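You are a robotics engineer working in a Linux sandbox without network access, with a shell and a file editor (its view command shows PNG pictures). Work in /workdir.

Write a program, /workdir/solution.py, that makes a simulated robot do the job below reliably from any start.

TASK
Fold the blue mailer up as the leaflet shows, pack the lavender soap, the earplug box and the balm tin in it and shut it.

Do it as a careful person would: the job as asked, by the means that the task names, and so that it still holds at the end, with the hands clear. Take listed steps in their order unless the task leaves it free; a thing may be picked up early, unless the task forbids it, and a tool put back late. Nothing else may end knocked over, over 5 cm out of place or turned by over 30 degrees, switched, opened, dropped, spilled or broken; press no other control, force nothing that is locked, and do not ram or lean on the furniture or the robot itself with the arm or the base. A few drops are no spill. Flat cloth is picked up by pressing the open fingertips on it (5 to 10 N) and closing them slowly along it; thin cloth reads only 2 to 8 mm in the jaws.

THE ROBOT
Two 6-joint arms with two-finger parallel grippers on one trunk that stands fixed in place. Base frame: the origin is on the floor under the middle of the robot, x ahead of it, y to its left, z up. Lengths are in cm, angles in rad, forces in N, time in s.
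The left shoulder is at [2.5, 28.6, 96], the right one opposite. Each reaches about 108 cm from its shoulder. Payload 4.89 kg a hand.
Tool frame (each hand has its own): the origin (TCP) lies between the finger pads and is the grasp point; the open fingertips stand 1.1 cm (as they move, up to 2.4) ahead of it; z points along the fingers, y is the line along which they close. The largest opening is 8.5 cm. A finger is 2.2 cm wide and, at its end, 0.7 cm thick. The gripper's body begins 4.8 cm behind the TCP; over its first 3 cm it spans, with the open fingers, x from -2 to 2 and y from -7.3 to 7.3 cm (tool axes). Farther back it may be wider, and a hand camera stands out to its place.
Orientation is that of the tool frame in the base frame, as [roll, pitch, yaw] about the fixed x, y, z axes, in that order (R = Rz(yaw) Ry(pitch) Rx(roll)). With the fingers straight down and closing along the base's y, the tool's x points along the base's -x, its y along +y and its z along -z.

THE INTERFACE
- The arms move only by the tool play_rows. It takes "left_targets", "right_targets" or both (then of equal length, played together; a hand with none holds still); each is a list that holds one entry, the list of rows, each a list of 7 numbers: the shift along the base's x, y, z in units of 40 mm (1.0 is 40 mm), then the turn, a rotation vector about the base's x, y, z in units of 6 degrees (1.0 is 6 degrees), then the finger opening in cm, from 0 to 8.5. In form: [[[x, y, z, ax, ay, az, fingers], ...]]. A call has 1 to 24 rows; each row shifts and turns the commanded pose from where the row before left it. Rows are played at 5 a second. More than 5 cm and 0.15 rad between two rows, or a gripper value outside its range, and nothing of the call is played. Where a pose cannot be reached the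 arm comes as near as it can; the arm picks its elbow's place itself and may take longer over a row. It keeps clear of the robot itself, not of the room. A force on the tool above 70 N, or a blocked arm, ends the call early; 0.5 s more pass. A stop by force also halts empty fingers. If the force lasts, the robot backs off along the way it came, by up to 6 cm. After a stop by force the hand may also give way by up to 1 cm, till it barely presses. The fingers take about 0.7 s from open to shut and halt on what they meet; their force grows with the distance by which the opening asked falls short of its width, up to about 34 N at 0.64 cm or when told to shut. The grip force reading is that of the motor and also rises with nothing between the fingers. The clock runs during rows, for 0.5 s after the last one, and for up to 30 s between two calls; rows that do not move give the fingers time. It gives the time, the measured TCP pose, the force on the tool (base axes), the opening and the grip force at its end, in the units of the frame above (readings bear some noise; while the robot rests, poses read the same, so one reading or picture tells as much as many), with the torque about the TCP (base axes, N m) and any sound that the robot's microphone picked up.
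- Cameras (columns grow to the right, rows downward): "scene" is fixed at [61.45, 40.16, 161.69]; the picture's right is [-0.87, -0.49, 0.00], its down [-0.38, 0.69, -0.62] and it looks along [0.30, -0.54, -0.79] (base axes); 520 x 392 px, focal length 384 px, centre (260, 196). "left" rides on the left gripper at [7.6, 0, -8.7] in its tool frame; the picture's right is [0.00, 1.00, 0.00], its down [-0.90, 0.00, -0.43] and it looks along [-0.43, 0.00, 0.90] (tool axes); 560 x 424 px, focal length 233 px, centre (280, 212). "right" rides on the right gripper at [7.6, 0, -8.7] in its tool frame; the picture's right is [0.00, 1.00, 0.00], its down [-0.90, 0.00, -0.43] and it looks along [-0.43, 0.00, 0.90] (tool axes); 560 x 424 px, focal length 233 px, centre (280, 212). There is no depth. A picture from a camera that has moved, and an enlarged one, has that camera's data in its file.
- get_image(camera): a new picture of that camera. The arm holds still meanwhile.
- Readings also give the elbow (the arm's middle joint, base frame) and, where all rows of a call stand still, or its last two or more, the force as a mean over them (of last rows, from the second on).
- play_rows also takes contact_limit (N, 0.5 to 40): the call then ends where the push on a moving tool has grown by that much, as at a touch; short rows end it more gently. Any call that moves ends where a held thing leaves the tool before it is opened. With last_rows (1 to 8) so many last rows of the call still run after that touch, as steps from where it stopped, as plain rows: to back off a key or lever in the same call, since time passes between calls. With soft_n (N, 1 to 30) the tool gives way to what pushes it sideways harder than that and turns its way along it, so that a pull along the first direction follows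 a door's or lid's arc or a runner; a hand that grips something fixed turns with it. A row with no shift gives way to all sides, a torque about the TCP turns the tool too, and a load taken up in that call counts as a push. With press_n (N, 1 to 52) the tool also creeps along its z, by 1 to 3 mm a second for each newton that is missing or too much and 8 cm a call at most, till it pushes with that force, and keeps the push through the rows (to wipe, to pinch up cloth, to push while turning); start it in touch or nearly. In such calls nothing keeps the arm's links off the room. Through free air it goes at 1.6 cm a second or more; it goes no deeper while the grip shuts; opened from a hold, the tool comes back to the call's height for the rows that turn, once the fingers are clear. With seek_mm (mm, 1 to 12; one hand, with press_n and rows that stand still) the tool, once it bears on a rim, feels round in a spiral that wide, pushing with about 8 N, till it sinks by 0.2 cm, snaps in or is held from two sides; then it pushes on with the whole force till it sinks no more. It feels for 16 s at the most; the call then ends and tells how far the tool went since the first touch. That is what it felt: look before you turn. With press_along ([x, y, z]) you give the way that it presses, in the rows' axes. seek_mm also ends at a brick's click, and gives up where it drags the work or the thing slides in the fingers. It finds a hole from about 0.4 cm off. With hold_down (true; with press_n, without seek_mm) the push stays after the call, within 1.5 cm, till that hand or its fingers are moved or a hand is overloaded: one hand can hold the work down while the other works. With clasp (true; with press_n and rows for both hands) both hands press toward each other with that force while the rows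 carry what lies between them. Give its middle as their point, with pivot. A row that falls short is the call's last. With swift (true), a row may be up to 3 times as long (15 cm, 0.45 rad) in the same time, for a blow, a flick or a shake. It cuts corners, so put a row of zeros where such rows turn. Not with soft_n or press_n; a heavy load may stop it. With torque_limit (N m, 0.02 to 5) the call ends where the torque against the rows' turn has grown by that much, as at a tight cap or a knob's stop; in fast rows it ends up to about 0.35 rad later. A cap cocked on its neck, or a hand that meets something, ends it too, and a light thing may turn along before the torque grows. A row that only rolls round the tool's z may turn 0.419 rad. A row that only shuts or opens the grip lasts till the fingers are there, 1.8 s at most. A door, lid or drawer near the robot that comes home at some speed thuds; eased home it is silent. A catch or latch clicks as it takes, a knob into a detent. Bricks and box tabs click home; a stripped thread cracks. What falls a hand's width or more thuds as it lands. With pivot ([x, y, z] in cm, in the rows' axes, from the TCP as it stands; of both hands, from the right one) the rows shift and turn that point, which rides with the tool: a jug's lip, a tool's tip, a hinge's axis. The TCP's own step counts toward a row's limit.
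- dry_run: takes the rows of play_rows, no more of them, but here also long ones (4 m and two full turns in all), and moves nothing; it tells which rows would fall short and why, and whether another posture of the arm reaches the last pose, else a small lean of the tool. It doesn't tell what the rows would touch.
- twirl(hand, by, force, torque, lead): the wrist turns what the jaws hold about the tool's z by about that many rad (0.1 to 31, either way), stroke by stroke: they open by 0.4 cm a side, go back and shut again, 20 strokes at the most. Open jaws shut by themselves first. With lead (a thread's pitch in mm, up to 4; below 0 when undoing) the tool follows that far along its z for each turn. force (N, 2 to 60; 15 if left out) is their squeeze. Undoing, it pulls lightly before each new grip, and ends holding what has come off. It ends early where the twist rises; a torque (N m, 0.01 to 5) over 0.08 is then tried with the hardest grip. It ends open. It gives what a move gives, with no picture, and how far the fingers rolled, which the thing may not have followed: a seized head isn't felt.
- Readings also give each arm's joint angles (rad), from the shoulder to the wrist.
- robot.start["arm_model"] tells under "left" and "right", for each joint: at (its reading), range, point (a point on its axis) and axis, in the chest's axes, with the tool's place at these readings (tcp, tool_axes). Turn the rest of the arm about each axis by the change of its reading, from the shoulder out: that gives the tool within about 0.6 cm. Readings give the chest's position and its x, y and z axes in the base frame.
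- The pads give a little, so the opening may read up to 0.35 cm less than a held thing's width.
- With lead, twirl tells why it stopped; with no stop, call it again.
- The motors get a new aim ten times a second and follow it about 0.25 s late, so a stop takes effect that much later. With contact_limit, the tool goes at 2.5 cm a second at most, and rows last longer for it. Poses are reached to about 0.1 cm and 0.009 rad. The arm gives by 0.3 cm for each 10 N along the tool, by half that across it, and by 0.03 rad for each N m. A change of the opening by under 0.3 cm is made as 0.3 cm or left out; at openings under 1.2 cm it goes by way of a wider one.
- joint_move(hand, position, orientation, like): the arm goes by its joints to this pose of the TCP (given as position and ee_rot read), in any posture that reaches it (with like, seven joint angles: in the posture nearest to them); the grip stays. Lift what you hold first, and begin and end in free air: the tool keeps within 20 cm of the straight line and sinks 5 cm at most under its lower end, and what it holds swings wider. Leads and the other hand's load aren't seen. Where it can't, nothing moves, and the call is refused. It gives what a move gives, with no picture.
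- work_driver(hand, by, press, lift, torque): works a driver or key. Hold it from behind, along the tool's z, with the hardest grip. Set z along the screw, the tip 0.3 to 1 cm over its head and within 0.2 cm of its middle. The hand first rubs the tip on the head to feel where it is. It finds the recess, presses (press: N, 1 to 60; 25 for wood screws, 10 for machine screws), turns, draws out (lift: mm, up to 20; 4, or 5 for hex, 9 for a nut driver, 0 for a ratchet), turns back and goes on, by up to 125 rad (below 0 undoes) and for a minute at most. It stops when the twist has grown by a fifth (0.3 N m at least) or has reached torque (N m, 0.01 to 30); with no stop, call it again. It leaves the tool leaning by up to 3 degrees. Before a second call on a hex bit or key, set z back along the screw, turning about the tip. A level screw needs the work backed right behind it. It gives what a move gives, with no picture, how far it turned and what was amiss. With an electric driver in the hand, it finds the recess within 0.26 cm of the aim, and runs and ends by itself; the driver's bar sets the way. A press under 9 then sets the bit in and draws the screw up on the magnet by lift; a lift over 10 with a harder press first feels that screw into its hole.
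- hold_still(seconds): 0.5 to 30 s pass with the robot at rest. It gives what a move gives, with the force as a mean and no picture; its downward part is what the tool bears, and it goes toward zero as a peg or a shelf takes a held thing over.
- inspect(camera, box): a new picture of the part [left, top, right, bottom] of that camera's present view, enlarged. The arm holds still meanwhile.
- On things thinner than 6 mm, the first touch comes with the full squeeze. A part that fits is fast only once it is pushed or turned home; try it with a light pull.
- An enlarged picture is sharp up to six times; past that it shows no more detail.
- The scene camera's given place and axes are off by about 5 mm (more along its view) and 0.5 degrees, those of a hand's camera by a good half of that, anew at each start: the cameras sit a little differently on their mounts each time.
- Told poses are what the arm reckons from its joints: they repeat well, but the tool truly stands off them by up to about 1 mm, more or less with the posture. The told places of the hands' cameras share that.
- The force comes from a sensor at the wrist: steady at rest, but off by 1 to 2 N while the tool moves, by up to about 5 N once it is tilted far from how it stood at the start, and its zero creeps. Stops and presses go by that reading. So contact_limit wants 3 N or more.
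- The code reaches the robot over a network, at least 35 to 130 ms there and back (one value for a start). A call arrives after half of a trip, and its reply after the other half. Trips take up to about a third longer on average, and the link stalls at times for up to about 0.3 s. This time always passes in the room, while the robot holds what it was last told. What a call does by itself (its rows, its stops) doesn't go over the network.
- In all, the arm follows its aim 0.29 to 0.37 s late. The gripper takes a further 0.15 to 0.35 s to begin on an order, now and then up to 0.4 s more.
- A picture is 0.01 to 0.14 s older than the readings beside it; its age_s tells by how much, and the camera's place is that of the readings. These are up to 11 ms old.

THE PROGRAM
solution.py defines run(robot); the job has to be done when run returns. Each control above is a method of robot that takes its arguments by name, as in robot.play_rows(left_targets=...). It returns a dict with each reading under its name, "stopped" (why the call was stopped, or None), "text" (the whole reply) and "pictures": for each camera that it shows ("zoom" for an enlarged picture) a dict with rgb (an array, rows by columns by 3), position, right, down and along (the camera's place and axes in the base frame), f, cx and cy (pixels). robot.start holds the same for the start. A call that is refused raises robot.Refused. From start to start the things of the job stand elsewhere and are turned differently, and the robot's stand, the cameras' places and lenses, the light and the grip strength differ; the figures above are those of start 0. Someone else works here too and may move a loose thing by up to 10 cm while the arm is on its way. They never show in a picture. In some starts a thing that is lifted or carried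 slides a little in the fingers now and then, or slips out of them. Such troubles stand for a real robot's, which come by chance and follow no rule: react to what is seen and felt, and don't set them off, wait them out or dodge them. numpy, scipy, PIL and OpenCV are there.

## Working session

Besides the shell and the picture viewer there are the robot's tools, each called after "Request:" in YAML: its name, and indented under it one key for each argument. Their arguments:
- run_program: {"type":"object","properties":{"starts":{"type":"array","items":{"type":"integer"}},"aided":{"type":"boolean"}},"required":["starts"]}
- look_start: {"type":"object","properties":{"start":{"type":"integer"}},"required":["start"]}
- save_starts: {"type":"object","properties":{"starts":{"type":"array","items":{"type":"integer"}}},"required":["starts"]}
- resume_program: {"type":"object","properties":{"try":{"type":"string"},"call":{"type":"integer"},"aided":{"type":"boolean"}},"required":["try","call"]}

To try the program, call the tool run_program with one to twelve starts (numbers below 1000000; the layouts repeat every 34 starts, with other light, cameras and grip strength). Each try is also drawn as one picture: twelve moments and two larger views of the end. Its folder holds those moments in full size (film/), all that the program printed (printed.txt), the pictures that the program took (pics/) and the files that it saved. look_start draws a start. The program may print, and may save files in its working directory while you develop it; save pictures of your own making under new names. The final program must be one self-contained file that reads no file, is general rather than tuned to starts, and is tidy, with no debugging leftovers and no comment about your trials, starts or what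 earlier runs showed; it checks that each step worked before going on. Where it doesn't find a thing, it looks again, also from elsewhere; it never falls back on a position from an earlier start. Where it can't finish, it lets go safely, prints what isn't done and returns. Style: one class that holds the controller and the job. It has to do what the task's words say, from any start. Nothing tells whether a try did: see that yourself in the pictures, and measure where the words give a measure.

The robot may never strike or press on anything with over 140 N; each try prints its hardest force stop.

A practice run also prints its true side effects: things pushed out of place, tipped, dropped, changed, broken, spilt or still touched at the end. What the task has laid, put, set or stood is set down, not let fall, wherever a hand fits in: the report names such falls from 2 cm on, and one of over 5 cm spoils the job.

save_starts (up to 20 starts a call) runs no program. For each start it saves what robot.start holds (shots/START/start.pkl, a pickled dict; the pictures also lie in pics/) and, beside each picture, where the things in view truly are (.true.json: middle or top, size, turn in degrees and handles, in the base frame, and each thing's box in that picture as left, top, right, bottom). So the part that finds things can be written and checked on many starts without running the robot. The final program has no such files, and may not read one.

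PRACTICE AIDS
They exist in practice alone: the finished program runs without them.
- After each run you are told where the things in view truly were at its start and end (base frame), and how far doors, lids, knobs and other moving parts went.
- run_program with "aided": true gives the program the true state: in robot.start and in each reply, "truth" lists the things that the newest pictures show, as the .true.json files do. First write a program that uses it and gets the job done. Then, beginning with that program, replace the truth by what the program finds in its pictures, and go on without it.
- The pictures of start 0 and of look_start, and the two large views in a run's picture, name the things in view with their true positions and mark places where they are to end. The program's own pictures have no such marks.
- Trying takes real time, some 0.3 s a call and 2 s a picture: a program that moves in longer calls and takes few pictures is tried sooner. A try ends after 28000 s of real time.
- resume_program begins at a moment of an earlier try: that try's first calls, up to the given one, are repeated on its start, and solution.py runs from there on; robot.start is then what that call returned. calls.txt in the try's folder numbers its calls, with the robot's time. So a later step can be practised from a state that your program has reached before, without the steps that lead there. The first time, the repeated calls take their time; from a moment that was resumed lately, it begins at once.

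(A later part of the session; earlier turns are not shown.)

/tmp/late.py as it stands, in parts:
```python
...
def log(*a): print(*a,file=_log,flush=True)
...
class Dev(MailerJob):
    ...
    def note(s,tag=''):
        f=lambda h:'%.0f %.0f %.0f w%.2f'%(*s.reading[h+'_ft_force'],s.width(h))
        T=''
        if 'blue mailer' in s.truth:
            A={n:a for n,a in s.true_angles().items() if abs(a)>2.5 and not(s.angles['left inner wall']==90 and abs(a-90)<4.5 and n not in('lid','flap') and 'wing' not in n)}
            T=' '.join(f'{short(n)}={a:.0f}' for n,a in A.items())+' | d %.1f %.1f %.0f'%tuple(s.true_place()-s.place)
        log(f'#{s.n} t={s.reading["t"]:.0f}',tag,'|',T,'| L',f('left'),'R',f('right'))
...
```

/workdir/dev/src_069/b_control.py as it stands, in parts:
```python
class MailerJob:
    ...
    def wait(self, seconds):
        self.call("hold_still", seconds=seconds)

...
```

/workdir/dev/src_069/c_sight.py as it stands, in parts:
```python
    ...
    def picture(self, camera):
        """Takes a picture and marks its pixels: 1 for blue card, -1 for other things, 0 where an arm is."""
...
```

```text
truly, at the start (base frame, cm): blue mailer middle [74.8, -8.2, 74.1], turned -75.0 degrees; lavender soap middle [65.5, 20.4, 75.8], turned -73.0 degrees; blue mailer inside top [75.2, -8.1, 74.3], turned -75.0 degrees; earplug box middle [73.9, 23.0, 75.7], turned -73.0 degrees; balm tin middle [79.3, -50.1, 75.7], turned -36.0 degrees; long cork mat middle [69.5, 21.7, 74.4], turned 17.0 degrees; blue mailer left inner wall middle [69.3, 11.5, 74.2], turned to -0.0 degrees (shut 90.0, open 0.0); blue mailer left wall top middle [70.4, 7.6, 74.2], turned to 0.0 degrees (shut 90.0, open 0.0); blue mailer right front ear middle [69.0, -20.5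, 74.1], turned to -0.0 degrees (shut 90.0, open 0.0); blue mailer left outer wall middle [71.5, 3.5, 74.2], turned to 0.0 degrees (shut 90.0, open 0.0); blue mailer left back ear middle [80.6, 4.0, 74.1], turned to 0.0 degrees (shut 90.0, open 0.0); blue mailer right inner wall middle [80.2, -28.0, 74.1], turned to 0.0 degrees (shut 90.0, open 0.0); blue mailer right wall top middle [79.1, -24.0, 74.1], turned to 0.0 degrees (shut 90.0, open 0.0); blue mailer right outer wall middle [78.0, -20.0, 74.1], turned to -0.0 degrees (shut 90.0, open 0.0); blue mailer front wall middle [66.1, -10.6, 74.1], turned to 0.0 degrees (shut 90.0, open 0.0); blue mailer left lid wing middle [89.2, 6.1, 74.1], turned to 0.0 degrees (shut 90.0, open 0.0)
truly, at the end (base frame, cm): long cork mat middle [69.5, 21.7, 74.4], turned 17.0 degrees; blue mailer right wall top middle [64.8, -13.1, 81.8], turned to 91.0 degrees (shut 90.0, open 0.0); blue mailer left wall top middle [64.9, 2.9, 81.9], turned to 89.9 degrees (shut 90.0, open 0.0); blue mailer right outer wall middle [64.8, -13.4, 78.0], turned to 89.7 degrees (shut 90.0, open 0.0); blue mailer left outer wall middle [64.9, 3.3, 78.0], turned to 89.7 degrees (shut 90.0, open 0.0); blue mailer right lid wing middle [65.0, -12.3, 79.0], turned to 90.5 degrees (shut 90.0, open 0.0); blue mailer left lid wing middle [65.1, 2.1, 79.0], turned to 90.7 degrees (shut 90.0, open 0.0); blue mailer right inner wall middle [64.8, -12.7, 78.1], turned to 88.4 degrees (shut 90.0, open 0.0); blue mailer lid middle [64.9, -5.1, 81.8], turned to 89.4 degrees (shut 90.0, open 0.0); small cork mat middle [79.3, -50.1, 74.4], turned 54.0 degrees; blue mailer front wall middle [59.7, -5.0, 78.0], turned to 89.4 degrees (shut 90.0, open 0.0); blue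 mailer back wall middle [69.9, -5.1, 78.0], turned to 90.9 degrees (shut 90.0, open 0.0)
truly, parts that move: blue mailer left inner wall turns from 90 (shut) to 0 (open) degrees: -0 at the start, -0 to 109.8 on the way, 89.6 at the end; blue mailer left wall top turns from 90 (shut) to 0 (open) degrees: 0 at the start, 0 to 98.2 on the way, 89.9 at the end; blue mailer right front ear turns from 90 (shut) to 0 (open) degrees: -0 at the start, -0 to 172 on the way, 89.5 at the end; blue mailer left outer wall turns from 90 (shut) to 0 (open) degrees: 0 at the start, 0 to 90.3 on the way, 89.7 at the end; blue mailer left back ear turns from 90 (shut) to 0 (open) degrees: 0 at the start, -2.1 to 165.2 on the way, 89.8 at the end; blue mailer right inner wall turns from 90 (shut) to 0 (open) degrees: 0 at the start, 0 to 109.7 on the way, 88.4 at the end; blue mailer right wall top turns from 90 (shut) to 0 (open) degrees: 0 at the start, 0 to 99 on the way, 91 at the end; blue mailer right outer wall turns from 90 (shut) to 0 (open) degrees: -0 at the start, -0 to 90.4 on the way, 89.7 at the end
The mailer is folded, packed and shut.

start 618: the program ran to its end; ended at 623 s after 302 calls; force stops 0; side effects: none; picture: runs/069_start618/film.png
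truly, at the start (base frame, cm): blue mailer middle [74.3, 1.9, 74.1], turned -124.0 degrees; lavender soap middle [77.1, 29.4, 75.8], turned 84.0 degrees; blue mailer inside top [74.6, 1.7, 74.3], turned -124.0 degrees; earplug box middle [68.4, 30.3, 75.7], turned 84.0 degrees; balm tin middle [69.8, -40.1, 75.7], turned -35.0 degrees; long cork mat middle [73.0, 29.9, 74.4], turned 174.0 degrees; blue mailer right inner wall middle [62.9, -15.0, 74.1], turned to 0.0 degrees (shut 90.0, open 0.0); blue mailer left front ear middle [72.7, 15.4, 74.1], turned to -0.0 degrees (shut 90.0, open 0.0); blue mailer right wall top middle [65.1, -11.7, 74.1], turned to 0.0 degrees (shut 90.0, open 0.0); blue mailer right outer wall middle [67.5, -8.2, 74.1], turned to -0.0 degrees (shut 90.0, open 0.0); blue mailer right front ear middle [61.2, -1.6, 74.1], turned to -0.0 degrees (shut 90.0, open 0.0); blue mailer right back ear middle [75.9, -11.5, 74.1], turned to -0.0 degrees (shut 90.0, open 0.0); blue mailer left inner wall middle [85.8, 18.9, 74.2], turned to -0.0 degrees (shut 90.0, open 0.0); blue mailer left wall top middle [83.5, 15.5, 74.2], turned to 0.0 degrees (shut 90.0, open 0.0); blue mailer front wall middle [66.9, 6.9, 74.1], turned to 0.0 degrees (shut 90.0, open 0.0); blue mailer left outer wall middle [81.1, 12.0, 74.2], turned to 0.0 degrees (shut 90.0, open 0.0)
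truly, at the end (base frame, cm): blue mailer left wall top middle [65.1, 4.2, 81.8], turned to 92.3 degrees (shut 90.0, open 0.0); blue mailer right wall top middle [65.3, -11.9, 81.9], turned to 90.3 degrees (shut 90.0, open 0.0); small cork mat middle [69.8, -40.1, 74.4], turned 55.0 degrees; long cork mat middle [72.9, 29.9, 74.4], turned 174.0 degrees; blue mailer left outer wall middle [65.1, 4.5, 78.0], turned to 89.7 degrees (shut 90.0, open 0.0); blue mailer right outer wall middle [65.3, -12.2, 78.0], turned to 89.7 degrees (shut 90.0, open 0.0); blue mailer left lid wing middle [65.3, 3.3, 79.0], turned to 90.3 degrees (shut 90.0, open 0.0); blue mailer right lid wing middle [65.5, -11.1, 79.0], turned to 89.7 degrees (shut 90.0, open 0.0); blue mailer left inner wall middle [65.1, 3.8, 78.1], turned to 87.2 degrees (shut 90.0, open 0.0); blue mailer right inner wall middle [65.3, -11.5, 78.1], turned to 89.2 degrees (shut 90.0, open 0.0); blue mailer lid middle [65.2, -3.9, 81.8], turned to 89.7 degrees (shut 90.0, open 0.0); blue mailer front wall middle [60.0, -3.9, 78.0], turned to 89.4 degrees (shut 90.0, open 0.0); blue mailer back wall middle [70.3, -3.8, 78.0], turned to 90.9 degrees (shut 90.0, open 0.0)
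truly, parts that move: blue mailer right inner wall turns from 90 (shut) to 0 (open) degrees: 0 at the start, 0 to 109.8 on the way, 89.2 at the end; blue mailer left front ear turns from 90 (shut) to 0 (open) degrees: -0 at the start, -0.2 to 164.3 on the way, 90 at the end; blue mailer right wall top turns from 90 (shut) to 0 (open) degrees: 0 at the start, 0 to 99 on the way, 90.3 at the end; blue mailer right outer wall turns from 90 (shut) to 0 (open) degrees: -0 at the start, -0 to 90.4 on the way, 89.7 at the end; blue mailer right front ear turns from 90 (shut) to 0 (open) degrees: -0 at the start, -0.2 to 172 on the way, 89.5 at the end; blue mailer right back ear turns from 90 (shut) to 0 (open) degrees: -0 at the start, -2.3 to 172 on the way, 89.5 at the end; blue mailer left inner wall turns from 90 (shut) to 0 (open) degrees: -0 at the start, -0 to 103.2 on the way, 87.2 at the end; blue mailer left wall top turns from 90 (shut) to 0 (open) degrees: 0 at the start, 0 to 99.6 on the way, 92.3 at the end
The mailer is folded, packed and shut.

start 621: the program ran to its end; ended at 647 s after 304 calls; force stops 0; side effects: none; picture: runs/069_start621/film.png
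truly, at the start (base frame, cm): blue mailer middle [75.1, -15.3, 74.1], turned -78.0 degrees; lavender soap middle [85.0, 16.2, 75.8], turned 88.0 degrees; blue mailer inside top [75.5, -15.2, 74.3], turned -78.0 degrees; earplug box middle [76.2, 16.4, 75.7], turned 88.0 degrees; balm tin middle [84.2, -56.5, 75.7], turned -18.0 degrees; blue mailer left inner wall middle [70.7, 4.7, 74.2], turned to -0.0 degrees (shut 90.0, open 0.0); blue mailer left wall top middle [71.6, 0.7, 74.2], turned to 0.0 degrees (shut 90.0, open 0.0); long cork mat middle [80.8, 16.3, 74.4], turned 178.0 degrees; blue mailer left outer wall middle [72.5, -3.4, 74.2], turned to 0.0 degrees (shut 90.0, open 0.0); blue mailer left front ear middle [64.2, -7.2, 74.1], turned to -0.0 degrees (shut 90.0, open 0.0); blue mailer left back ear middle [81.5, -3.4, 74.1], turned to 0.0 degrees (shut 90.0, open 0.0); blue mailer right front ear middle [68.6, -27.3, 74.1], turned to -0.0 degrees (shut 90.0, open 0.0); blue mailer right inner wall middle [79.5, -35.3, 74.1], turned to 0.0 degrees (shut 90.0, open 0.0); blue mailer right wall top middle [78.6, -31.3, 74.1], turned to 0.0 degrees (shut 90.0, open 0.0); blue mailer right outer wall middle [77.7, -27.2, 74.1], turned to -0.0 degrees (shut 90.0, open 0.0); blue mailer front wall middle [66.3, -17.3, 74.1], turned to 0.0 degrees (shut 90.0, open 0.0)
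truly, at the end (base frame, cm): blue mailer right wall top middle [69.8, -17.3, 81.8], turned to 92.7 degrees (shut 90.0, open 0.0); blue mailer left wall top middle [69.9, -1.2, 81.8], turned to 91.1 degrees (shut 90.0, open 0.0); long cork mat middle [80.8, 16.3, 74.4], turned 178.0 degrees; blue mailer right outer wall middle [69.8, -17.6, 78.0], turned to 89.7 degrees (shut 90.0, open 0.0); blue mailer left outer wall middle [69.9, -0.9, 78.0], turned to 89.7 degrees (shut 90.0, open 0.0); blue mailer right lid wing middle [70.0, -16.4, 78.9], turned to 90.7 degrees (shut 90.0, open 0.0); blue mailer left lid wing middle [70.1, -2.1, 78.9], turned to 90.4 degrees (shut 90.0, open 0.0); blue mailer right inner wall middle [69.8, -16.9, 78.1], turned to 86.7 degrees (shut 90.0, open 0.0); blue mailer left inner wall middle [69.9, -1.6, 78.1], turned to 88.3 degrees (shut 90.0, open 0.0); blue mailer lid middle [69.9, -9.2, 81.7], turned to 90.4 degrees (shut 90.0, open 0.0); blue mailer front wall middle [64.6, -9.2, 78.0], turned to 89.3 degrees (shut 90.0, open 0.0); small cork mat middle [84.3, -56.5, 74.4], turned 72.0 degrees; blue mailer back wall middle [74.9, -9.3, 78.0], turned to 91.0 degrees (shut 90.0, open 0.0)
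truly, parts that move: blue mailer left inner wall turns from 90 (shut) to 0 (open) degrees: -0 at the start, -0 to 109 on the way, 88.3 at the end; blue mailer left wall top turns from 90 (shut) to 0 (open) degrees: 0 at the start, 0 to 99.6 on the way, 91.1 at the end; blue mailer left outer wall turns from 90 (shut) to 0 (open) degrees: 0 at the start, 0 to 90.3 on the way, 89.7 at the end; blue mailer left front ear turns from 90 (shut) to 0 (open) degrees: -0 at the start, -0 to 169.5 on the way, 90 at the end; blue mailer left back ear turns from 90 (shut) to 0 (open) degrees: 0 at the start, -2.3 to 164.1 on the way, 90 at the end; blue mailer right front ear turns from 90 (shut) to 0 (open) degrees: -0 at the start, -0 to 172 on the way, 89.5 at the end; blue mailer right inner wall turns from 90 (shut) to 0 (open) degrees: 0 at the start, 0 to 109.4 on the way, 86.7 at the end; blue mailer right wall top turns from 90 (shut) to 0 (open) degrees: 0 at the start, 0 to 99 on the way, 92.7 at the end
The mailer is folded, packed and shut.

start 625: the program ran to its end; ended at 634 s after 300 calls; force stops 0; side effects: none; picture: runs/069_start625/film.png
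truly, at the start (base frame, cm): blue mailer middle [73.4, 0.0, 74.1], turned -113.0 degrees; lavender soap middle [69.1, 31.4, 75.8], turned -102.0 degrees; blue mailer inside top [73.8, -0.1, 74.3], turned -113.0 degrees; earplug box middle [77.7, 29.6, 75.7], turned -102.0 degrees; balm tin middle [78.0, -41.7, 75.7], turned -164.0 degrees; blue mailer right inner wall middle [65.5, -18.9, 74.1], turned to 0.0 degrees (shut 90.0, open 0.0); blue mailer right wall top middle [67.1, -15.1, 74.1], turned to 0.0 degrees (shut 90.0, open 0.0); blue mailer right outer wall middle [68.7, -11.2, 74.1], turned to -0.0 degrees (shut 90.0, open 0.0); blue mailer right back ear middle [77.6, -12.9, 74.1], turned to -0.0 degrees (shut 90.0, open 0.0); blue mailer right front ear middle [61.3, -6.0, 74.1], turned to -0.0 degrees (shut 90.0, open 0.0); long cork mat middle [73.2, 30.5, 74.4], turned -12.0 degrees; blue mailer right lid wing middle [85.9, -16.1, 74.1], turned to 0.0 degrees (shut 90.0, open 0.0); small cork mat middle [78.0, -41.7, 74.4], turned -74.0 degrees; blue mailer back wall middle [81.7, -3.5, 74.1], turned to -0.0 degrees (shut 90.0, open 0.0); blue mailer front wall middle [65.2, 3.5, 74.1], turned to 0.0 degrees (shut 90.0, open 0.0); blue mailer left inner wall middle [81.3, 18.9, 74.2], turned to -0.0 degrees (shut 90.0, open 0.0)
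truly, at the end (base frame, cm): blue mailer right wall top middle [64.7, -12.6, 81.8], turned to 91.2 degrees (shut 90.0, open 0.0); blue mailer left wall top middle [64.8, 3.4, 81.8], turned to 92.2 degrees (shut 90.0, open 0.0); long cork mat middle [73.2, 30.5, 74.4], turned -12.0 degrees; blue mailer right outer wall middle [64.7, -12.9, 78.0], turned to 89.7 degrees (shut 90.0, open 0.0); blue mailer left outer wall middle [64.8, 3.8, 78.0], turned to 89.7 degrees (shut 90.0, open 0.0); blue mailer right lid wing middle [64.9, -11.7, 79.0], turned to 90.7 degrees (shut 90.0, open 0.0); blue mailer left lid wing middle [65.0, 2.6, 79.0], turned to 90.2 degrees (shut 90.0, open 0.0); blue mailer right inner wall middle [64.7, -12.2, 78.1], turned to 88.2 degrees (shut 90.0, open 0.0); blue mailer left inner wall middle [64.8, 3.1, 78.1], turned to 87.3 degrees (shut 90.0, open 0.0); small cork mat middle [78.0, -41.7, 74.4], turned -74.0 degrees; blue mailer lid middle [64.8, -4.6, 81.8], turned to 89.6 degrees (shut 90.0, open 0.0); blue mailer front wall middle [59.6, -4.6, 78.0], turned to 89.4 degrees (shut 90.0, open 0.0); blue mailer back wall middle [69.9, -4.6, 78.0], turned to 90.9 degrees (shut 90.0, open 0.0)
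truly, parts that move: blue mailer right inner wall turns from 90 (shut) to 0 (open) degrees: 0 at the start, 0 to 109.7 on the way, 88.2 at the end; blue mailer right wall top turns from 90 (shut) to 0 (open) degrees: 0 at the start, 0 to 98.2 on the way, 91.2 at the end; blue mailer right outer wall turns from 90 (shut) to 0 (open) degrees: -0 at the start, -0 to 90.2 on the way, 89.7 at the end; blue mailer right back ear turns from 90 (shut) to 0 (open) degrees: -0 at the start, -2.9 to 168.7 on the way, 89.5 at the end; blue mailer right front ear turns from 90 (shut) to 0 (open) degrees: -0 at the start, -0 to 172 on the way, 89.5 at the end; blue mailer right lid wing turns from 90 (shut) to 0 (open) degrees: 0 at the start, 0 to 159 on the way, 90.7 at the end; blue mailer back wall turns from 90 (shut) to 0 (open) degrees: -0 at the start, -0.8 to 136.1 on the way, 90.9 at the end; blue mailer front wall turns from 90 (shut) to 0 (open) degrees: 0 at the start, -6.8 to 133.9 on the way, 89.4 at the end
The mailer is folded, packed and shut.

start 628: the program ran to its end; ended at 677 s after 313 calls; force stops 0; side effects: none; picture: runs/069_start628/film.png
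truly, at the start (base frame, cm): blue mailer middle [74.2, -20.5, 74.1], turned -125.0 degrees; lavender soap middle [88.0, 15.3, 75.8], turned -161.0 degrees; blue mailer inside top [74.5, -20.7, 74.3], turned -125.0 degrees; earplug box middle [90.9, 7.0, 75.7], turned -161.0 degrees; balm tin middle [89.6, -55.7, 75.7], turned -76.0 degrees; blue mailer right inner wall middle [62.5, -37.3, 74.1], turned to -0.0 degrees (shut 90.0, open 0.0); blue mailer right wall top middle [64.8, -33.9, 74.1], turned to -0.0 degrees (shut 90.0, open 0.0); blue mailer right outer wall middle [67.2, -30.5, 74.1], turned to -0.0 degrees (shut 90.0, open 0.0); blue mailer right front ear middle [61.0, -23.9, 74.1], turned to -0.0 degrees (shut 90.0, open 0.0); blue mailer right back ear middle [75.6, -34.0, 74.1], turned to -0.0 degrees (shut 90.0, open 0.0); blue mailer right lid wing middle [83.0, -38.8, 74.1], turned to 0.0 degrees (shut 90.0, open 0.0); blue mailer front wall middle [66.8, -15.4, 74.1], turned to 0.0 degrees (shut 90.0, open 0.0); blue mailer back wall middle [81.6, -25.6, 74.1], turned to -0.0 degrees (shut 90.0, open 0.0)
truly, at the end (base frame, cm): blue mailer right wall top middle [69.8, -24.7, 81.8], turned to 92.5 degrees (shut 90.0, open 0.0); blue mailer left wall top middle [69.7, -8.7, 81.8], turned to 92.2 degrees (shut 90.0, open 0.0); blue mailer right outer wall middle [69.8, -25.1, 78.0], turned to 89.7 degrees (shut 90.0, open 0.0); blue mailer left outer wall middle [69.7, -8.4, 78.0], turned to 89.7 degrees (shut 90.0, open 0.0); blue mailer right lid wing middle [70.0, -23.9, 78.9], turned to 90.4 degrees (shut 90.0, open 0.0); blue mailer left lid wing middle [69.9, -9.5, 78.9], turned to 90.8 degrees (shut 90.0, open 0.0); blue mailer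 right inner wall middle [69.8, -24.3, 78.1], turned to 86.9 degrees (shut 90.0, open 0.0); blue mailer left inner wall middle [69.7, -9.1, 78.1], turned to 87.2 degrees (shut 90.0, open 0.0); long cork mat middle [89.4, 11.4, 74.4], turned -71.0 degrees; blue mailer lid middle [69.8, -16.7, 81.7], turned to 90.7 degrees (shut 90.0, open 0.0); small cork mat middle [89.6, -55.7, 74.4], turned 14.0 degrees; blue mailer front wall middle [64.5, -16.7, 78.0], turned to 89.3 degrees (shut 90.0, open 0.0); blue mailer back wall middle [74.8, -16.7, 78.0], turned to 91.0 degrees (shut 90.0, open 0.0)
truly, parts that move: blue mailer right inner wall turns from 90 (shut) to 0 (open) degrees: -0 at the start, -0.1 to 106.3 on the way, 86.9 at the end; blue mailer right wall top turns from 90 (shut) to 0 (open) degrees: -0 at the start, -0 to 98.6 on the way, 92.5 at the end; blue mailer right outer wall turns from 90 (shut) to 0 (open) degrees: -0 at the start, -0 to 90.3 on the way, 89.7 at the end; blue mailer right front ear turns from 90 (shut) to 0 (open) degrees: -0 at the start, -1.4 to 172 on the way, 89.5 at the end; blue mailer right back ear turns from 90 (shut) to 0 (open) degrees: -0 at the start, -1.9 to 168.9 on the way, 89.5 at the end; blue mailer right lid wing turns from 90 (shut) to 0 (open) degrees: 0 at the start, 0 to 159 on the way, 90.4 at the end; blue mailer front wall turns from 90 (shut) to 0 (open) degrees: 0 at the start, -6.6 to 135.1 on the way, 89.3 at the end; blue mailer back wall turns from 90 (shut) to 0 (open) degrees: -0 at the start, -0.8 to 135.4 on the way, 91 at the end
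The mailer is folded, packed and shut.

start 635: the program ran to its end; ended at 639 s after 302 calls; force stops 0; side effects: none; picture: runs/069_start635/film.png
truly, at the start (base frame, cm): blue mailer middle [75.9, -14.5, 74.1], turned -115.0 degrees; lavender soap middle [73.8, 18.9, 75.8], turned 170.0 degrees; blue mailer inside top [76.3, -14.7, 74.3], turned -115.0 degrees; earplug box middle [72.3, 10.3, 75.7], turned 170.0 degrees; balm tin middle [75.3, -53.6, 75.7], turned -11.0 degrees; blue mailer right inner wall middle [67.2, -33.0, 74.1], turned to 0.0 degrees (shut 90.0, open 0.0); blue mailer right wall top middle [68.9, -29.3, 74.1], turned to 0.0 degrees (shut 90.0, open 0.0); blue mailer right front ear middle [63.5, -20.0, 74.1], turned to -0.0 degrees (shut 90.0, open 0.0); blue mailer right outer wall middle [70.7, -25.6, 74.1], turned to -0.0 degrees (shut 90.0, open 0.0); long cork mat middle [73.1, 14.8, 74.4], turned -100.0 degrees; blue mailer left front ear middle [72.3, -1.5, 74.1], turned to -0.0 degrees (shut 90.0, open 0.0); small cork mat middle [75.3, -53.6, 74.4], turned 79.0 degrees; blue mailer front wall middle [67.8, -10.7, 74.1], turned to 0.0 degrees (shut 90.0, open 0.0); blue mailer right back ear middle [79.5, -27.6, 74.1], turned to -0.0 degrees (shut 90.0, open 0.0)
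truly, at the end (base frame, cm): long cork mat middle [73.1, 14.8, 74.4], turned -100.0 degrees; blue mailer left wall top middle [69.9, -5.4, 81.8], turned to 91.4 degrees (shut 90.0, open 0.0); blue mailer right wall top middle [69.3, -21.4, 81.9], turned to 90.3 degrees (shut 90.0, open 0.0); small cork mat middle [75.3, -53.6, 74.4], turned 79.0 degrees; blue mailer left outer wall middle [69.9, -5.0, 78.0], turned to 89.7 degrees (shut 90.0, open 0.0); blue mailer left lid wing middle [70.0, -6.3, 79.0], turned to 91.7 degrees (shut 90.0, open 0.0); blue mailer right outer wall middle [69.3, -21.7, 78.0], turned to 89.7 degrees (shut 90.0, open 0.0); blue mailer right lid wing middle [69.5, -20.5, 79.0], turned to 91.0 degrees (shut 90.0, open 0.0); blue mailer left inner wall middle [69.9, -5.7, 78.1], turned to 88.1 degrees (shut 90.0, open 0.0); blue mailer right inner wall middle [69.3, -21.0, 78.1], turned to 89.1 degrees (shut 90.0, open 0.0); blue mailer lid middle [69.6, -13.4, 81.9], turned to 88.8 degrees (shut 90.0, open 0.0); blue mailer front wall middle [64.4, -13.2, 78.0], turned to 89.3 degrees (shut 90.0, open 0.0); blue mailer back wall middle [74.7, -13.6, 78.0], turned to 91.0 degrees (shut 90.0, open 0.0)
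truly, parts that move: blue mailer right inner wall turns from 90 (shut) to 0 (open) degrees: 0 at the start, 0 to 108.7 on the way, 89.1 at the end; blue mailer right wall top turns from 90 (shut) to 0 (open) degrees: 0 at the start, 0 to 98.4 on the way, 90.3 at the end; blue mailer right front ear turns from 90 (shut) to 0 (open) degrees: -0 at the start, -3.2 to 172 on the way, 89.5 at the end; blue mailer right outer wall turns from 90 (shut) to 0 (open) degrees: -0 at the start, -0 to 90.3 on the way, 89.7 at the end; blue mailer left front ear turns from 90 (shut) to 0 (open) degrees: -0 at the start, -3.2 to 165.5 on the way, 90 at the end; blue mailer front wall turns from 90 (shut) to 0 (open) degrees: 0 at the start, -6.5 to 136.3 on the way, 89.3 at the end; blue mailer right back ear turns from 90 (shut) to 0 (open) degrees: -0 at the start, -1.8 to 172 on the way, 89.5 at the end; blue mailer left outer wall turns from 90 (shut) to 0 (open) degrees: 0 at the start, -0.2 to 90.3 on the way, 89.7 at the end
The mailer is folded, packed and shut.

start 638: the program ran to its end; ended at 746 s after 353 calls; force stops 0; side effects: none; picture: runs/069_start638/film.png
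truly, at the start (base frame, cm): blue mailer middle [74.5, -19.3, 74.1], turned -108.0 degrees; lavender soap middle [90.4, 14.8, 75.8], turned 71.0 degrees; blue mailer inside top [74.8, -19.4, 74.3], turned -108.0 degrees; earplug box middle [82.1, 17.7, 75.7], turned 71.0 degrees; balm tin middle [84.8, -56.5, 75.7], turned 52.0 degrees; blue mailer right front ear middle [62.8, -26.2, 74.1], turned to -0.0 degrees (shut 90.0, open 0.0); blue mailer right inner wall middle [68.0, -38.7, 74.1], turned to 0.0 degrees (shut 90.0, open 0.0); blue mailer right wall top middle [69.3, -34.8, 74.1], turned to 0.0 degrees (shut 90.0, open 0.0); blue mailer right outer wall middle [70.6, -30.9, 74.1], turned to -0.0 degrees (shut 90.0, open 0.0); blue mailer front wall middle [66.0, -16.5, 74.1], turned to 0.0 degrees (shut 90.0, open 0.0); blue mailer right back ear middle [79.6, -31.8, 74.1], turned to -0.0 degrees (shut 90.0, open 0.0); blue mailer left front ear middle [69.3, -6.7, 74.1], turned to -0.0 degrees (shut 90.0, open 0.0); long cork mat middle [86.4, 16.2, 74.4], turned 161.0 degrees; blue mailer left inner wall middle [80.9, 0.1, 74.2], turned to -0.0 degrees (shut 90.0, open 0.0); blue mailer left wall top middle [79.6, -3.7, 74.2], turned to 0.0 degrees (shut 90.0, open 0.0); blue mailer back wall middle [83.0, -22.1, 74.1], turned to -0.0 degrees (shut 90.0, open 0.0)
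truly, at the end (base frame, cm): blue mailer right wall top middle [70.0, -18.4, 81.9], turned to 90.3 degrees (shut 90.0, open 0.0); blue mailer left wall top middle [70.0, -2.4, 81.8], turned to 91.0 degrees (shut 90.0, open 0.0); blue mailer right outer wall middle [70.0, -18.8, 78.0], turned to 89.7 degrees (shut 90.0, open 0.0); blue mailer left outer wall middle [70.0, -2.0, 78.0], turned to 89.7 degrees (shut 90.0, open 0.0); blue mailer right lid wing middle [70.2, -17.6, 79.0], turned to 90.7 degrees (shut 90.0, open 0.0); blue mailer left lid wing middle [70.2, -3.2, 78.9], turned to 91.0 degrees (shut 90.0, open 0.0); blue mailer right inner wall middle [70.0, -18.0, 78.1], turned to 89.2 degrees (shut 90.0, open 0.0); blue mailer left inner wall middle [70.0, -2.8, 78.1], turned to 88.5 degrees (shut 90.0, open 0.0); long cork mat middle [86.4, 16.2, 74.4], turned 161.0 degrees; blue mailer lid middle [70.1, -10.4, 81.8], turned to 89.9 degrees (shut 90.0, open 0.0); small cork mat middle [84.8, -56.5, 74.4], turned 142.0 degrees; blue mailer front wall middle [64.8, -10.4, 78.0], turned to 89.4 degrees (shut 90.0, open 0.0); blue mailer back wall middle [75.1, -10.4, 78.0], turned to 90.9 degrees (shut 90.0, open 0.0)
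truly, parts that move: blue mailer right front ear turns from 90 (shut) to 0 (open) degrees: -0 at the start, -0 to 172 on the way, 89.5 at the end; blue mailer right inner wall turns from 90 (shut) to 0 (open) degrees: 0 at the start, 0 to 111.2 on the way, 89.2 at the end; blue mailer right wall top turns from 90 (shut) to 0 (open) degrees: 0 at the start, 0 to 91.4 on the way, 90.3 at the end; blue mailer right outer wall turns from 90 (shut) to 0 (open) degrees: -0 at the start, -0 to 91.1 on the way, 89.7 at the end; blue mailer front wall turns from 90 (shut) to 0 (open) degrees: 0 at the start, -6.8 to 133.8 on the way, 89.4 at the end; blue mailer right back ear turns from 90 (shut) to 0 (open) degrees: -0 at the start, -2.7 to 168.5 on the way, 89.5 at the end; blue mailer left front ear turns from 90 (shut) to 0 (open) degrees: -0 at the start, -0 to 164.8 on the way, 89.6 at the end; blue mailer left inner wall turns from 90 (shut) to 0 (open) degrees: -0 at the start, -0 to 100 on the way, 88.5 at the end
Couldn't pack the balm tin: the balm tin has slipped out.
The mailer is folded, packed and shut.

start 641: the program ran to its end; ended at 664 s after 304 calls; force stops 0; side effects: none; picture: runs/069_start641/film.png
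truly, at the start (base frame, cm): blue mailer middle [70.0, -35.2, 74.1], turned -111.0 degrees; lavender soap middle [85.8, -8.3, 75.8], turned -30.0 degrees; blue mailer inside top [70.4, -35.3, 74.3], turned -111.0 degrees; earplug box middle [90.3, -0.7, 75.7], turned -30.0 degrees; balm tin middle [72.2, -70.6, 75.7], turned 76.0 degrees; blue mailer right front ear middle [58.1, -41.5, 74.1], turned to -0.0 degrees (shut 90.0, open 0.0); blue mailer right inner wall middle [62.7, -54.2, 74.1], turned to 0.0 degrees (shut 90.0, open 0.0); blue mailer right wall top middle [64.1, -50.4, 74.1], turned to 0.0 degrees (shut 90.0, open 0.0); blue mailer right outer wall middle [65.6, -46.5, 74.1], turned to -0.0 degrees (shut 90.0, open 0.0); blue mailer front wall middle [61.7, -31.9, 74.1], turned to 0.0 degrees (shut 90.0, open 0.0); blue mailer right back ear middle [74.6, -47.9, 74.1], turned to -0.0 degrees (shut 90.0, open 0.0)
truly, at the end (base frame, cm): blue mailer right wall top middle [64.7, -37.0, 81.8], turned to 93.8 degrees (shut 90.0, open 0.0); blue mailer left wall top middle [64.8, -20.9, 81.8], turned to 90.9 degrees (shut 90.0, open 0.0); blue mailer right outer wall middle [64.7, -37.3, 78.0], turned to 89.7 degrees (shut 90.0, open 0.0); blue mailer left outer wall middle [64.8, -20.6, 78.0], turned to 89.7 degrees (shut 90.0, open 0.0); blue mailer right lid wing middle [64.9, -36.1, 78.9], turned to 90.4 degrees (shut 90.0, open 0.0); blue mailer left lid wing middle [65.0, -21.7, 78.9], turned to 90.2 degrees (shut 90.0, open 0.0); blue mailer left inner wall middle [64.8, -21.3, 78.1], turned to 88.5 degrees (shut 90.0, open 0.0); blue mailer right inner wall middle [64.7, -36.6, 78.0], turned to 85.6 degrees (shut 90.0, open 0.0);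 small cork mat middle [72.2, -70.6, 74.4], turned 166.0 degrees; blue mailer lid middle [64.8, -28.9, 81.8], turned to 90.0 degrees (shut 90.0, open 0.0); blue mailer front wall middle [59.5, -28.9, 78.0], turned to 89.3 degrees (shut 90.0, open 0.0); long cork mat middle [88.0, -4.7, 74.4], turned 60.0 degrees; blue mailer back wall middle [69.8, -29.0, 78.0], turned to 91.0 degrees (shut 90.0, open 0.0)
truly, parts that move: blue mailer right front ear turns from 90 (shut) to 0 (open) degrees: -0 at the start, -0 to 172 on the way, 89.5 at the end; blue mailer right inner wall turns from 90 (shut) to 0 (open) degrees: 0 at the start, 0 to 109.3 on the way, 85.6 at the end; blue mailer right wall top turns from 90 (shut) to 0 (open) degrees: 0 at the start, 0 to 99 on the way, 93.8 at the end; blue mailer right outer wall turns from 90 (shut) to 0 (open) degrees: -0 at the start, -0 to 90.4 on the way, 89.7 at the end; blue mailer front wall turns from 90 (shut) to 0 (open) degrees: 0 at the start, -6.6 to 133.9 on the way, 89.3 at the end; blue mailer right back ear turns from 90 (shut) to 0 (open) degrees: -0 at the start, -2.2 to 169.9 on the way, 89.5 at the end; blue mailer left front ear turns from 90 (shut) to 0 (open) degrees: -0 at the start, -0 to 165.6 on the way, 89.7 at the end; blue mailer left outer wall turns from 90 (shut) to 0 (open) degrees: 0 at the start, -1.8 to 90.3 on the way, 89.7 at the end
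The mailer is folded, packed and shut.

start 645: the program ran to its end; ended at 137 s after 102 calls; force stops 1, the hardest at 70 N; side effects: post on the floor; picture: runs/069_start645/film.png
truly, at the start (base frame, cm): blue mailer middle [74.3, -21.5, 74.1], turned -76.0 degrees; lavender soap middle [94.7, 8.9, 75.8], turned 71.0 degrees; blue mailer inside top [74.7, -21.4, 74.3], turned -76.0 degrees; earplug box middle [86.3, 11.7, 75.7], turned 71.0 degrees; balm tin middle [88.9, -54.2, 75.7], turned -133.0 degrees; blue mailer right front ear middle [68.1, -33.5, 74.1], turned to -0.0 degrees (shut 90.0, open 0.0); blue mailer front wall middle [65.6, -23.6, 74.1], turned to 0.0 degrees (shut 90.0, open 0.0); blue mailer right wall top middle [78.2, -37.4, 74.1], turned to 0.0 degrees (shut 90.0, open 0.0); blue mailer right outer wall middle [77.2, -33.3, 74.1], turned to -0.0 degrees (shut 90.0, open 0.0); blue mailer right inner wall middle [79.1, -41.4, 74.1], turned to 0.0 degrees (shut 90.0, open 0.0); blue mailer left front ear middle [63.3, -13.6, 74.1], turned to -0.0 degrees (shut 90.0, open 0.0); blue mailer right back ear middle [85.3, -29.4, 74.1], turned to -0.0 degrees (shut 90.0, open 0.0); blue mailer left outer wall middle [71.5, -9.6, 74.2], turned to 0.0 degrees (shut 90.0, open 0.0)
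truly, at the end (base frame, cm): blue mailer middle [54.8, -25.4, 0.2], turned -99.0 degrees; lavender soap middle [94.7, 8.9, 75.8], turned 71.0 degrees; blue mailer inside top [55.2, -25.4, 0.3], turned -99.0 degrees; earplug box middle [86.3, 11.7, 75.7], turned 71.0 degrees; balm tin middle [88.9, -54.2, 75.7], turned -133.0 degrees; long cork mat middle [90.7, 10.3, 74.4], turned 161.0 degrees; small cork mat middle [88.9, -54.2, 74.4], turned -43.0 degrees
truly, parts that move: blue mailer right front ear turns from 90 (shut) to 0 (open) degrees: -0 at the start, -0 to -0 on the way, 0 at the end; blue mailer front wall turns from 90 (shut) to 0 (open) degrees: 0 at the start, -5.9 to 0 on the way, -5.9 at the end; blue mailer right wall top turns from 90 (shut) to 0 (open) degrees: 0 at the start, 0 to 0.3 on the way, 0.3 at the end; blue mailer right outer wall turns from 90 (shut) to 0 (open) degrees: -0 at the start, -0 to 0.1 on the way, 0.1 at the end; blue mailer right inner wall turns from 90 (shut) to 0 (open) degrees: 0 at the start, 0 to 0.1 on the way, 0.1 at the end; blue mailer left front ear turns from 90 (shut) to 0 (open) degrees: -0 at the start, -0 to -0 on the way, 0 at the end; blue mailer right back ear turns from 90 (shut) to 0 (open) degrees: -0 at the start, -0 to 0.1 on the way, 0.1 at the end; blue mailer left outer wall turns from 90 (shut) to 0 (open) degrees: 0 at the start, 0 to 0 on the way, 0 at the end
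Couldn't raise the back wall: a move ended early: stopped in row 22 (left hand): the force on the tool passed its limit at 70 N (the readings are from after the stop); the commanded pose is now the measured one.
While clearing the hands: the mailer isn't seen as it should be.
Couldn't raise the back wall: the mailer has been moved.
While clearing the hands: the mailer isn't seen as it should be.
Couldn't raise the back wall: the mailer has been moved.
While clearing the hands: the mailer isn't seen as it should be.
Couldn't raise the back wall: the mailer has been moved.
While clearing the hands: the mailer isn't seen as it should be.
Not done: raise the back wall, raise the front wall, fold the left ears, fold the right ears, lock the right side, lock the left side, pack the lavender soap, pack the earplug box, pack the balm tin, crease the flap, crease the left wing, crease the right wing, shut the lid.
```

```bash
cd /workdir; cmp solution.py dev/final_069.py; head -50 runs/069_start645/calls.txt | tr '\n' ';'; echo; ls runs/069_start645/pics | grep png | head -40 | tr '\n' ' '; cat dev/check.py; python3 dev/check.py 069
```

```text
1 0.0 s get_image;2 0.1 s get_image;3 0.1 s get_image;4 4.7 s play_rows;5 4.7 s get_image;6 4.8 s get_image;7 8.2 s play_rows;8 8.2 s get_image;9 8.3 s get_image;10 12.0 s play_rows;11 12.1 s get_image;12 12.1 s get_image;13 16.9 s play_rows;14 16.9 s get_image;15 17.0 s get_image;16 18.2 s play_rows;17 19.5 s play_rows;18 20.5 s play_rows;19 23.2 s play_rows;20 24.4 s play_rows;21 27.9 s play_rows;22 28.0 s get_image;23 28.0 s get_image;24 32.7 s play_rows;25 32.8 s get_image;26 32.8 s get_image;27 34.0 s play_rows;28 35.5 s play_rows;29 36.9 s play_rows;30 39.0 s play_rows;31 40.8 s play_rows;32 45.7 s play_rows;33 47.5 s play_rows;34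 49.0 s play_rows;35 54.6 s play_rows;36 55.5 s play_rows;37 57.3 s play_rows;38 58.8 s play_rows;39 61.2 s play_rows;40 62.1 s play_rows;41 62.2 s get_image;42 62.2 s get_image;43 63.5 s play_rows;44 63.5 s get_image;45 63.6 s get_image;46 64.9 s play_rows;47 64.9 s get_image;48 64.9 s get_image;49 69.8 s play_rows;50 69.9 s get_image;
000_left.png 000_right.png 000_scene.png 001_scene.png 002_left.png 003_right.png 005_left.png 006_right.png 009_left.png 010_right.png 012_left.png 013_right.png 016_left.png 017_right.png 025_left.png 026_right.png 029_left.png 030_right.png 049_left.png 050_right.png 052_left.png 053_right.png 055_left.png 056_right.png 059_left.png 060_right.png 070_left.png 071_right.png 073_left.png 074_right.png 076_left.png 077_right.png 080_left.png 081_right.png 091_left.png 092_right.png 094_left.png 095_right.png 097_left.png 098_right.png """check.py RUN: last view into the tray and the last picture of each try of a final-build run -> view/a.png"""
import sys,glob,json,cv2,numpy as np,os
tiles=[]
for run in sorted(glob.glob(f'/workdir/runs/{sys.argv[1]}_*')):
    last=None; side=None
    for j in sorted(glob.glob(run+'/pics/*.json')):
        if 'scene' in j or 'true' in j: continue
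        d=json.load(open(j)); d=d.get('camera',d) if isinstance(d.get('camera'),dict) else d
        p=np.array(d['position']); a=np.array(d['along'])
        if 101.5<p[2]<104.2 and a[2]<-0.8 and int(os.path.basename(j)[:3])>30 and p[0]<66: last=j
        if 88<p[2]<97: side=j
    a=cv2.imread(last[:-5]+'.png')[70:250,160:400]; a=np.uint8(np.clip(255*(a/255.)**0.7,0,255))
    b=cv2.resize(cv2.imread(side[:-5]+'.png')[60:270,210:350],(120,180))
    t=np.hstack([a,b]); cv2.putText(t,run.split('start')[1],(4,18),0,0.6,(0,255,255),2); tiles.append(t)
while len(tiles)%4: tiles.append(0*tiles[0])
cv2.imwrite('/workdir/view/a.png',np.vstack([np.hstack(tiles[i:i+4]) for i in range(0,len(tiles),4)]))Traceback (most recent call last):
  File "/workdir/dev/check.py", line 12, in <module>
    a=cv2.imread(last[:-5]+'.png')[70:250,160:400]; a=np.uint8(np.clip(255*(a/255.)**0.7,0,255))
                 ~~~~^^^^^
TypeError: 'NoneType' object is not subscriptable
```

View /workdir/view/a.png

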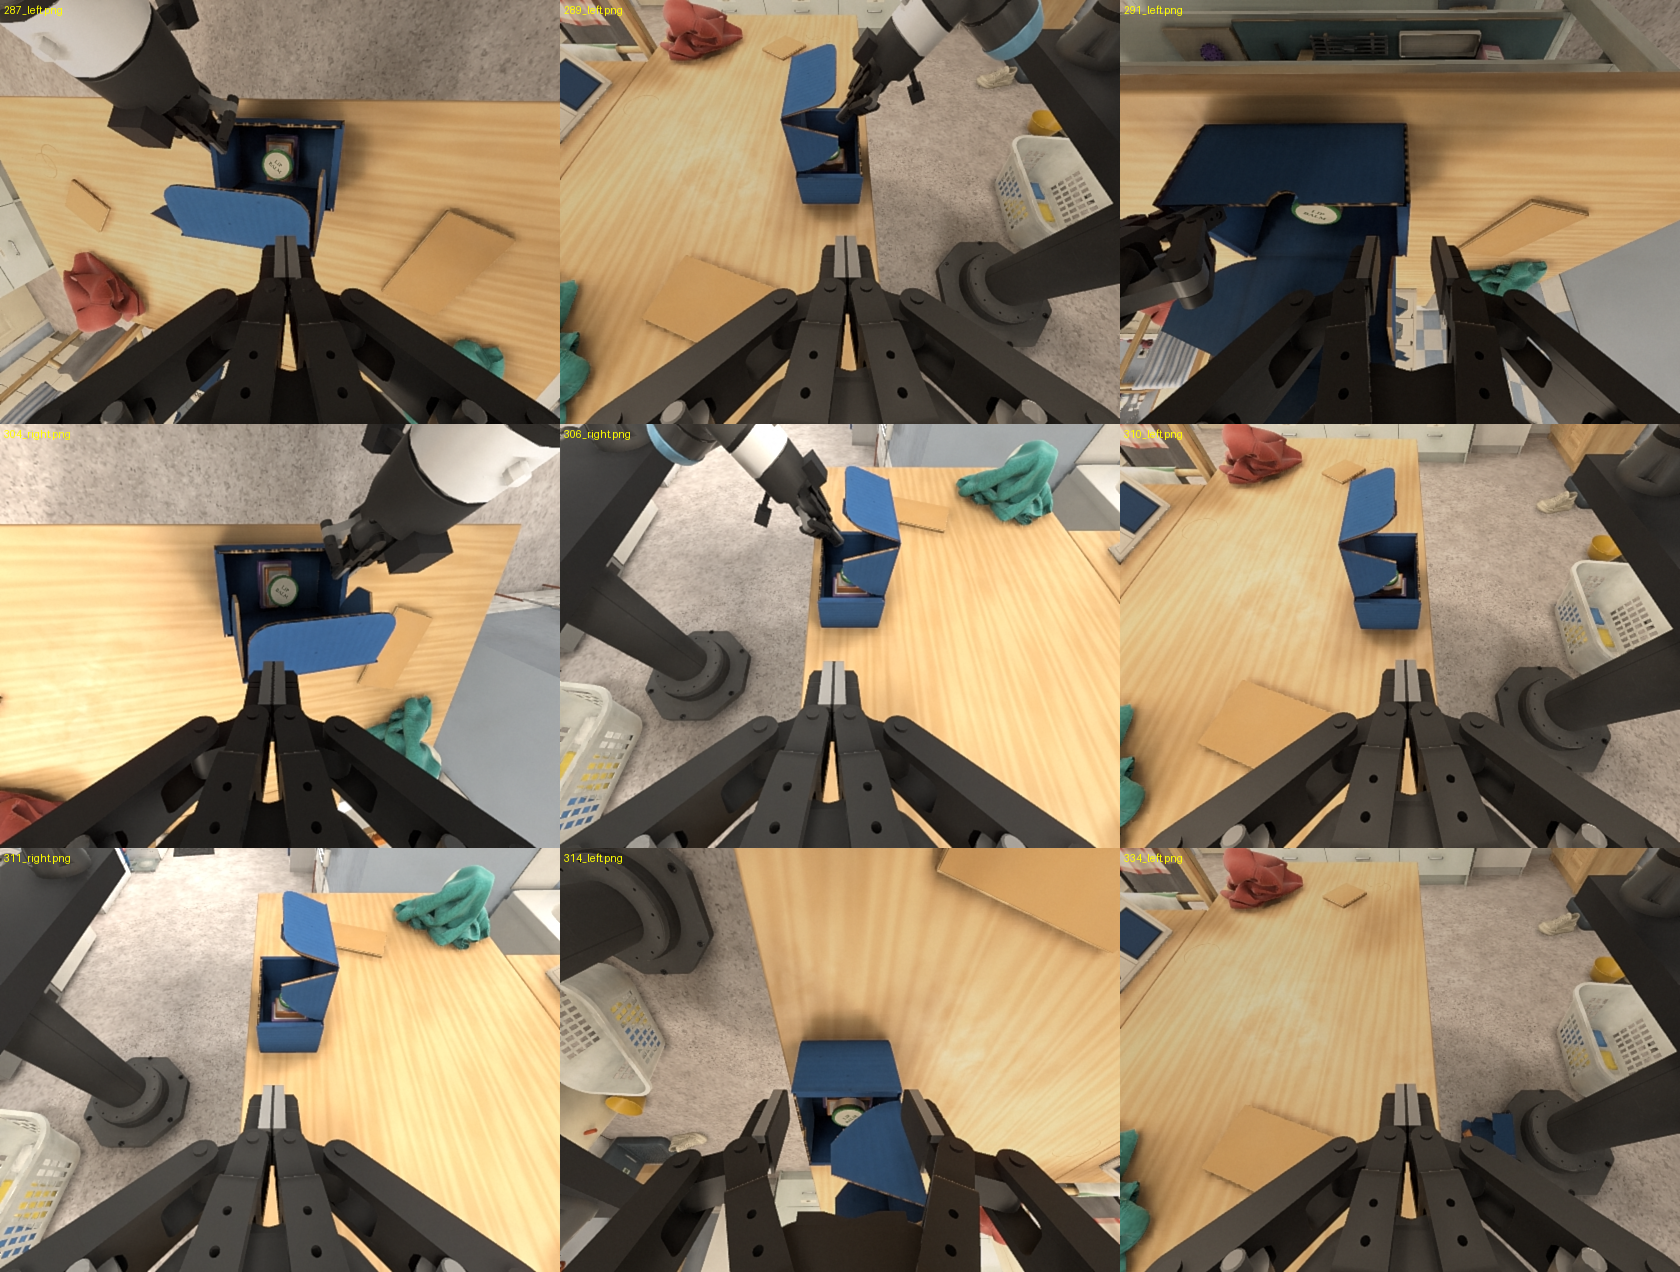

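View /workdir/runs/069_start645/film.png

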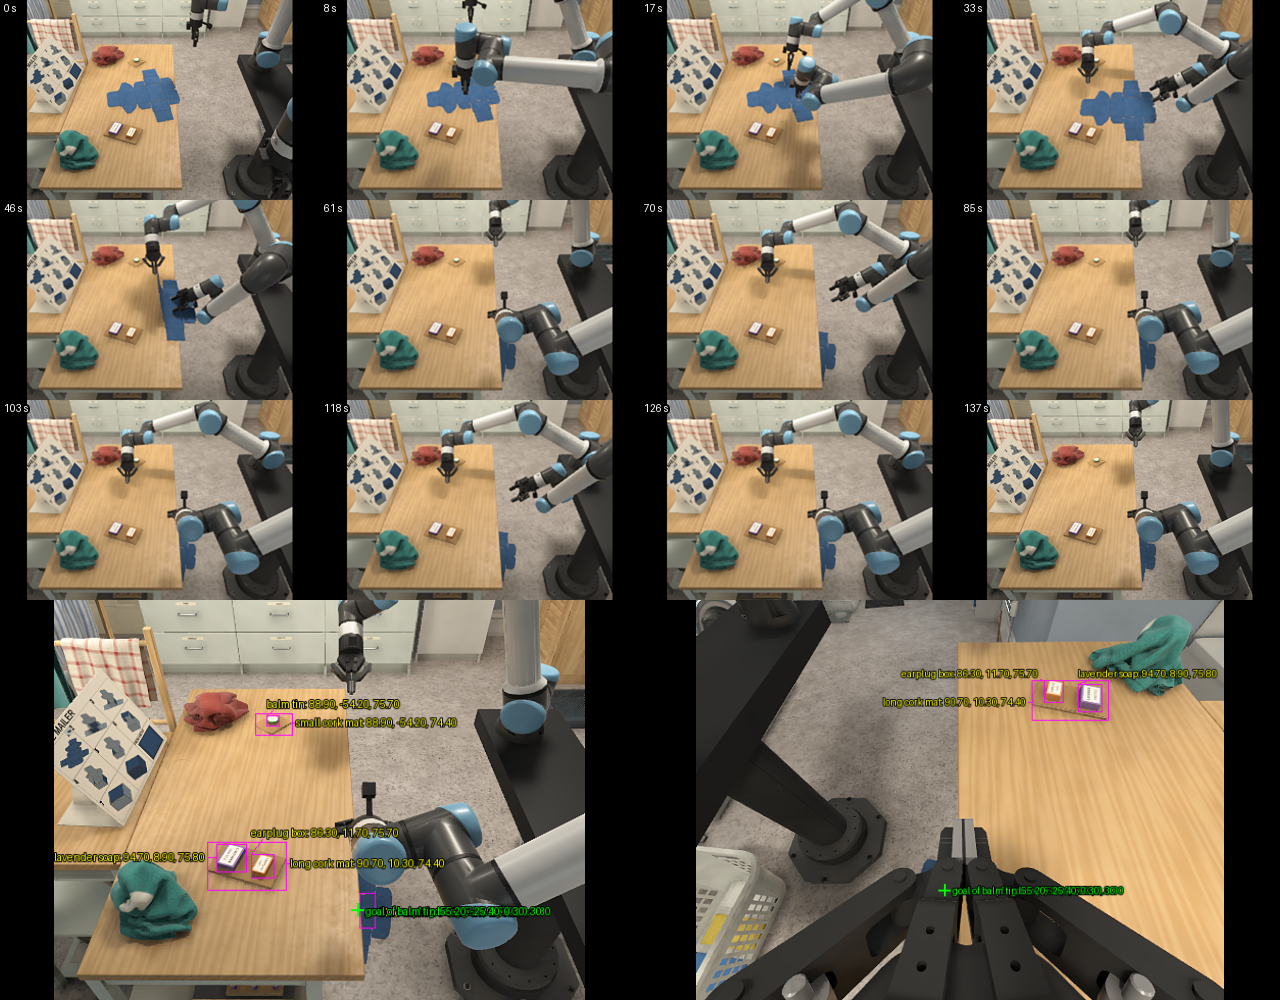

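```bash
cd /workdir && sed -i "s/^    a=cv2.imread(last/    if last is None: continue\n    a=cv2.imread(last/" dev/check.py && python3 dev/check.py 069 && cat <<'EOF' | dev/mk2.sh
def run(robot):
    s=Dev(robot)
    log(robot.start['text'])
    s.picture('scene'); s.picture('left'); s.picture('right')
    for n,t in s.truth.items(): log(n,t.get('centre'),t.get('now'),t.get('yaw'))
    for i in range(2): s.wait(1); s.note('wait')
    s.picture('scene')
EOF
```

```text
(no output)
```

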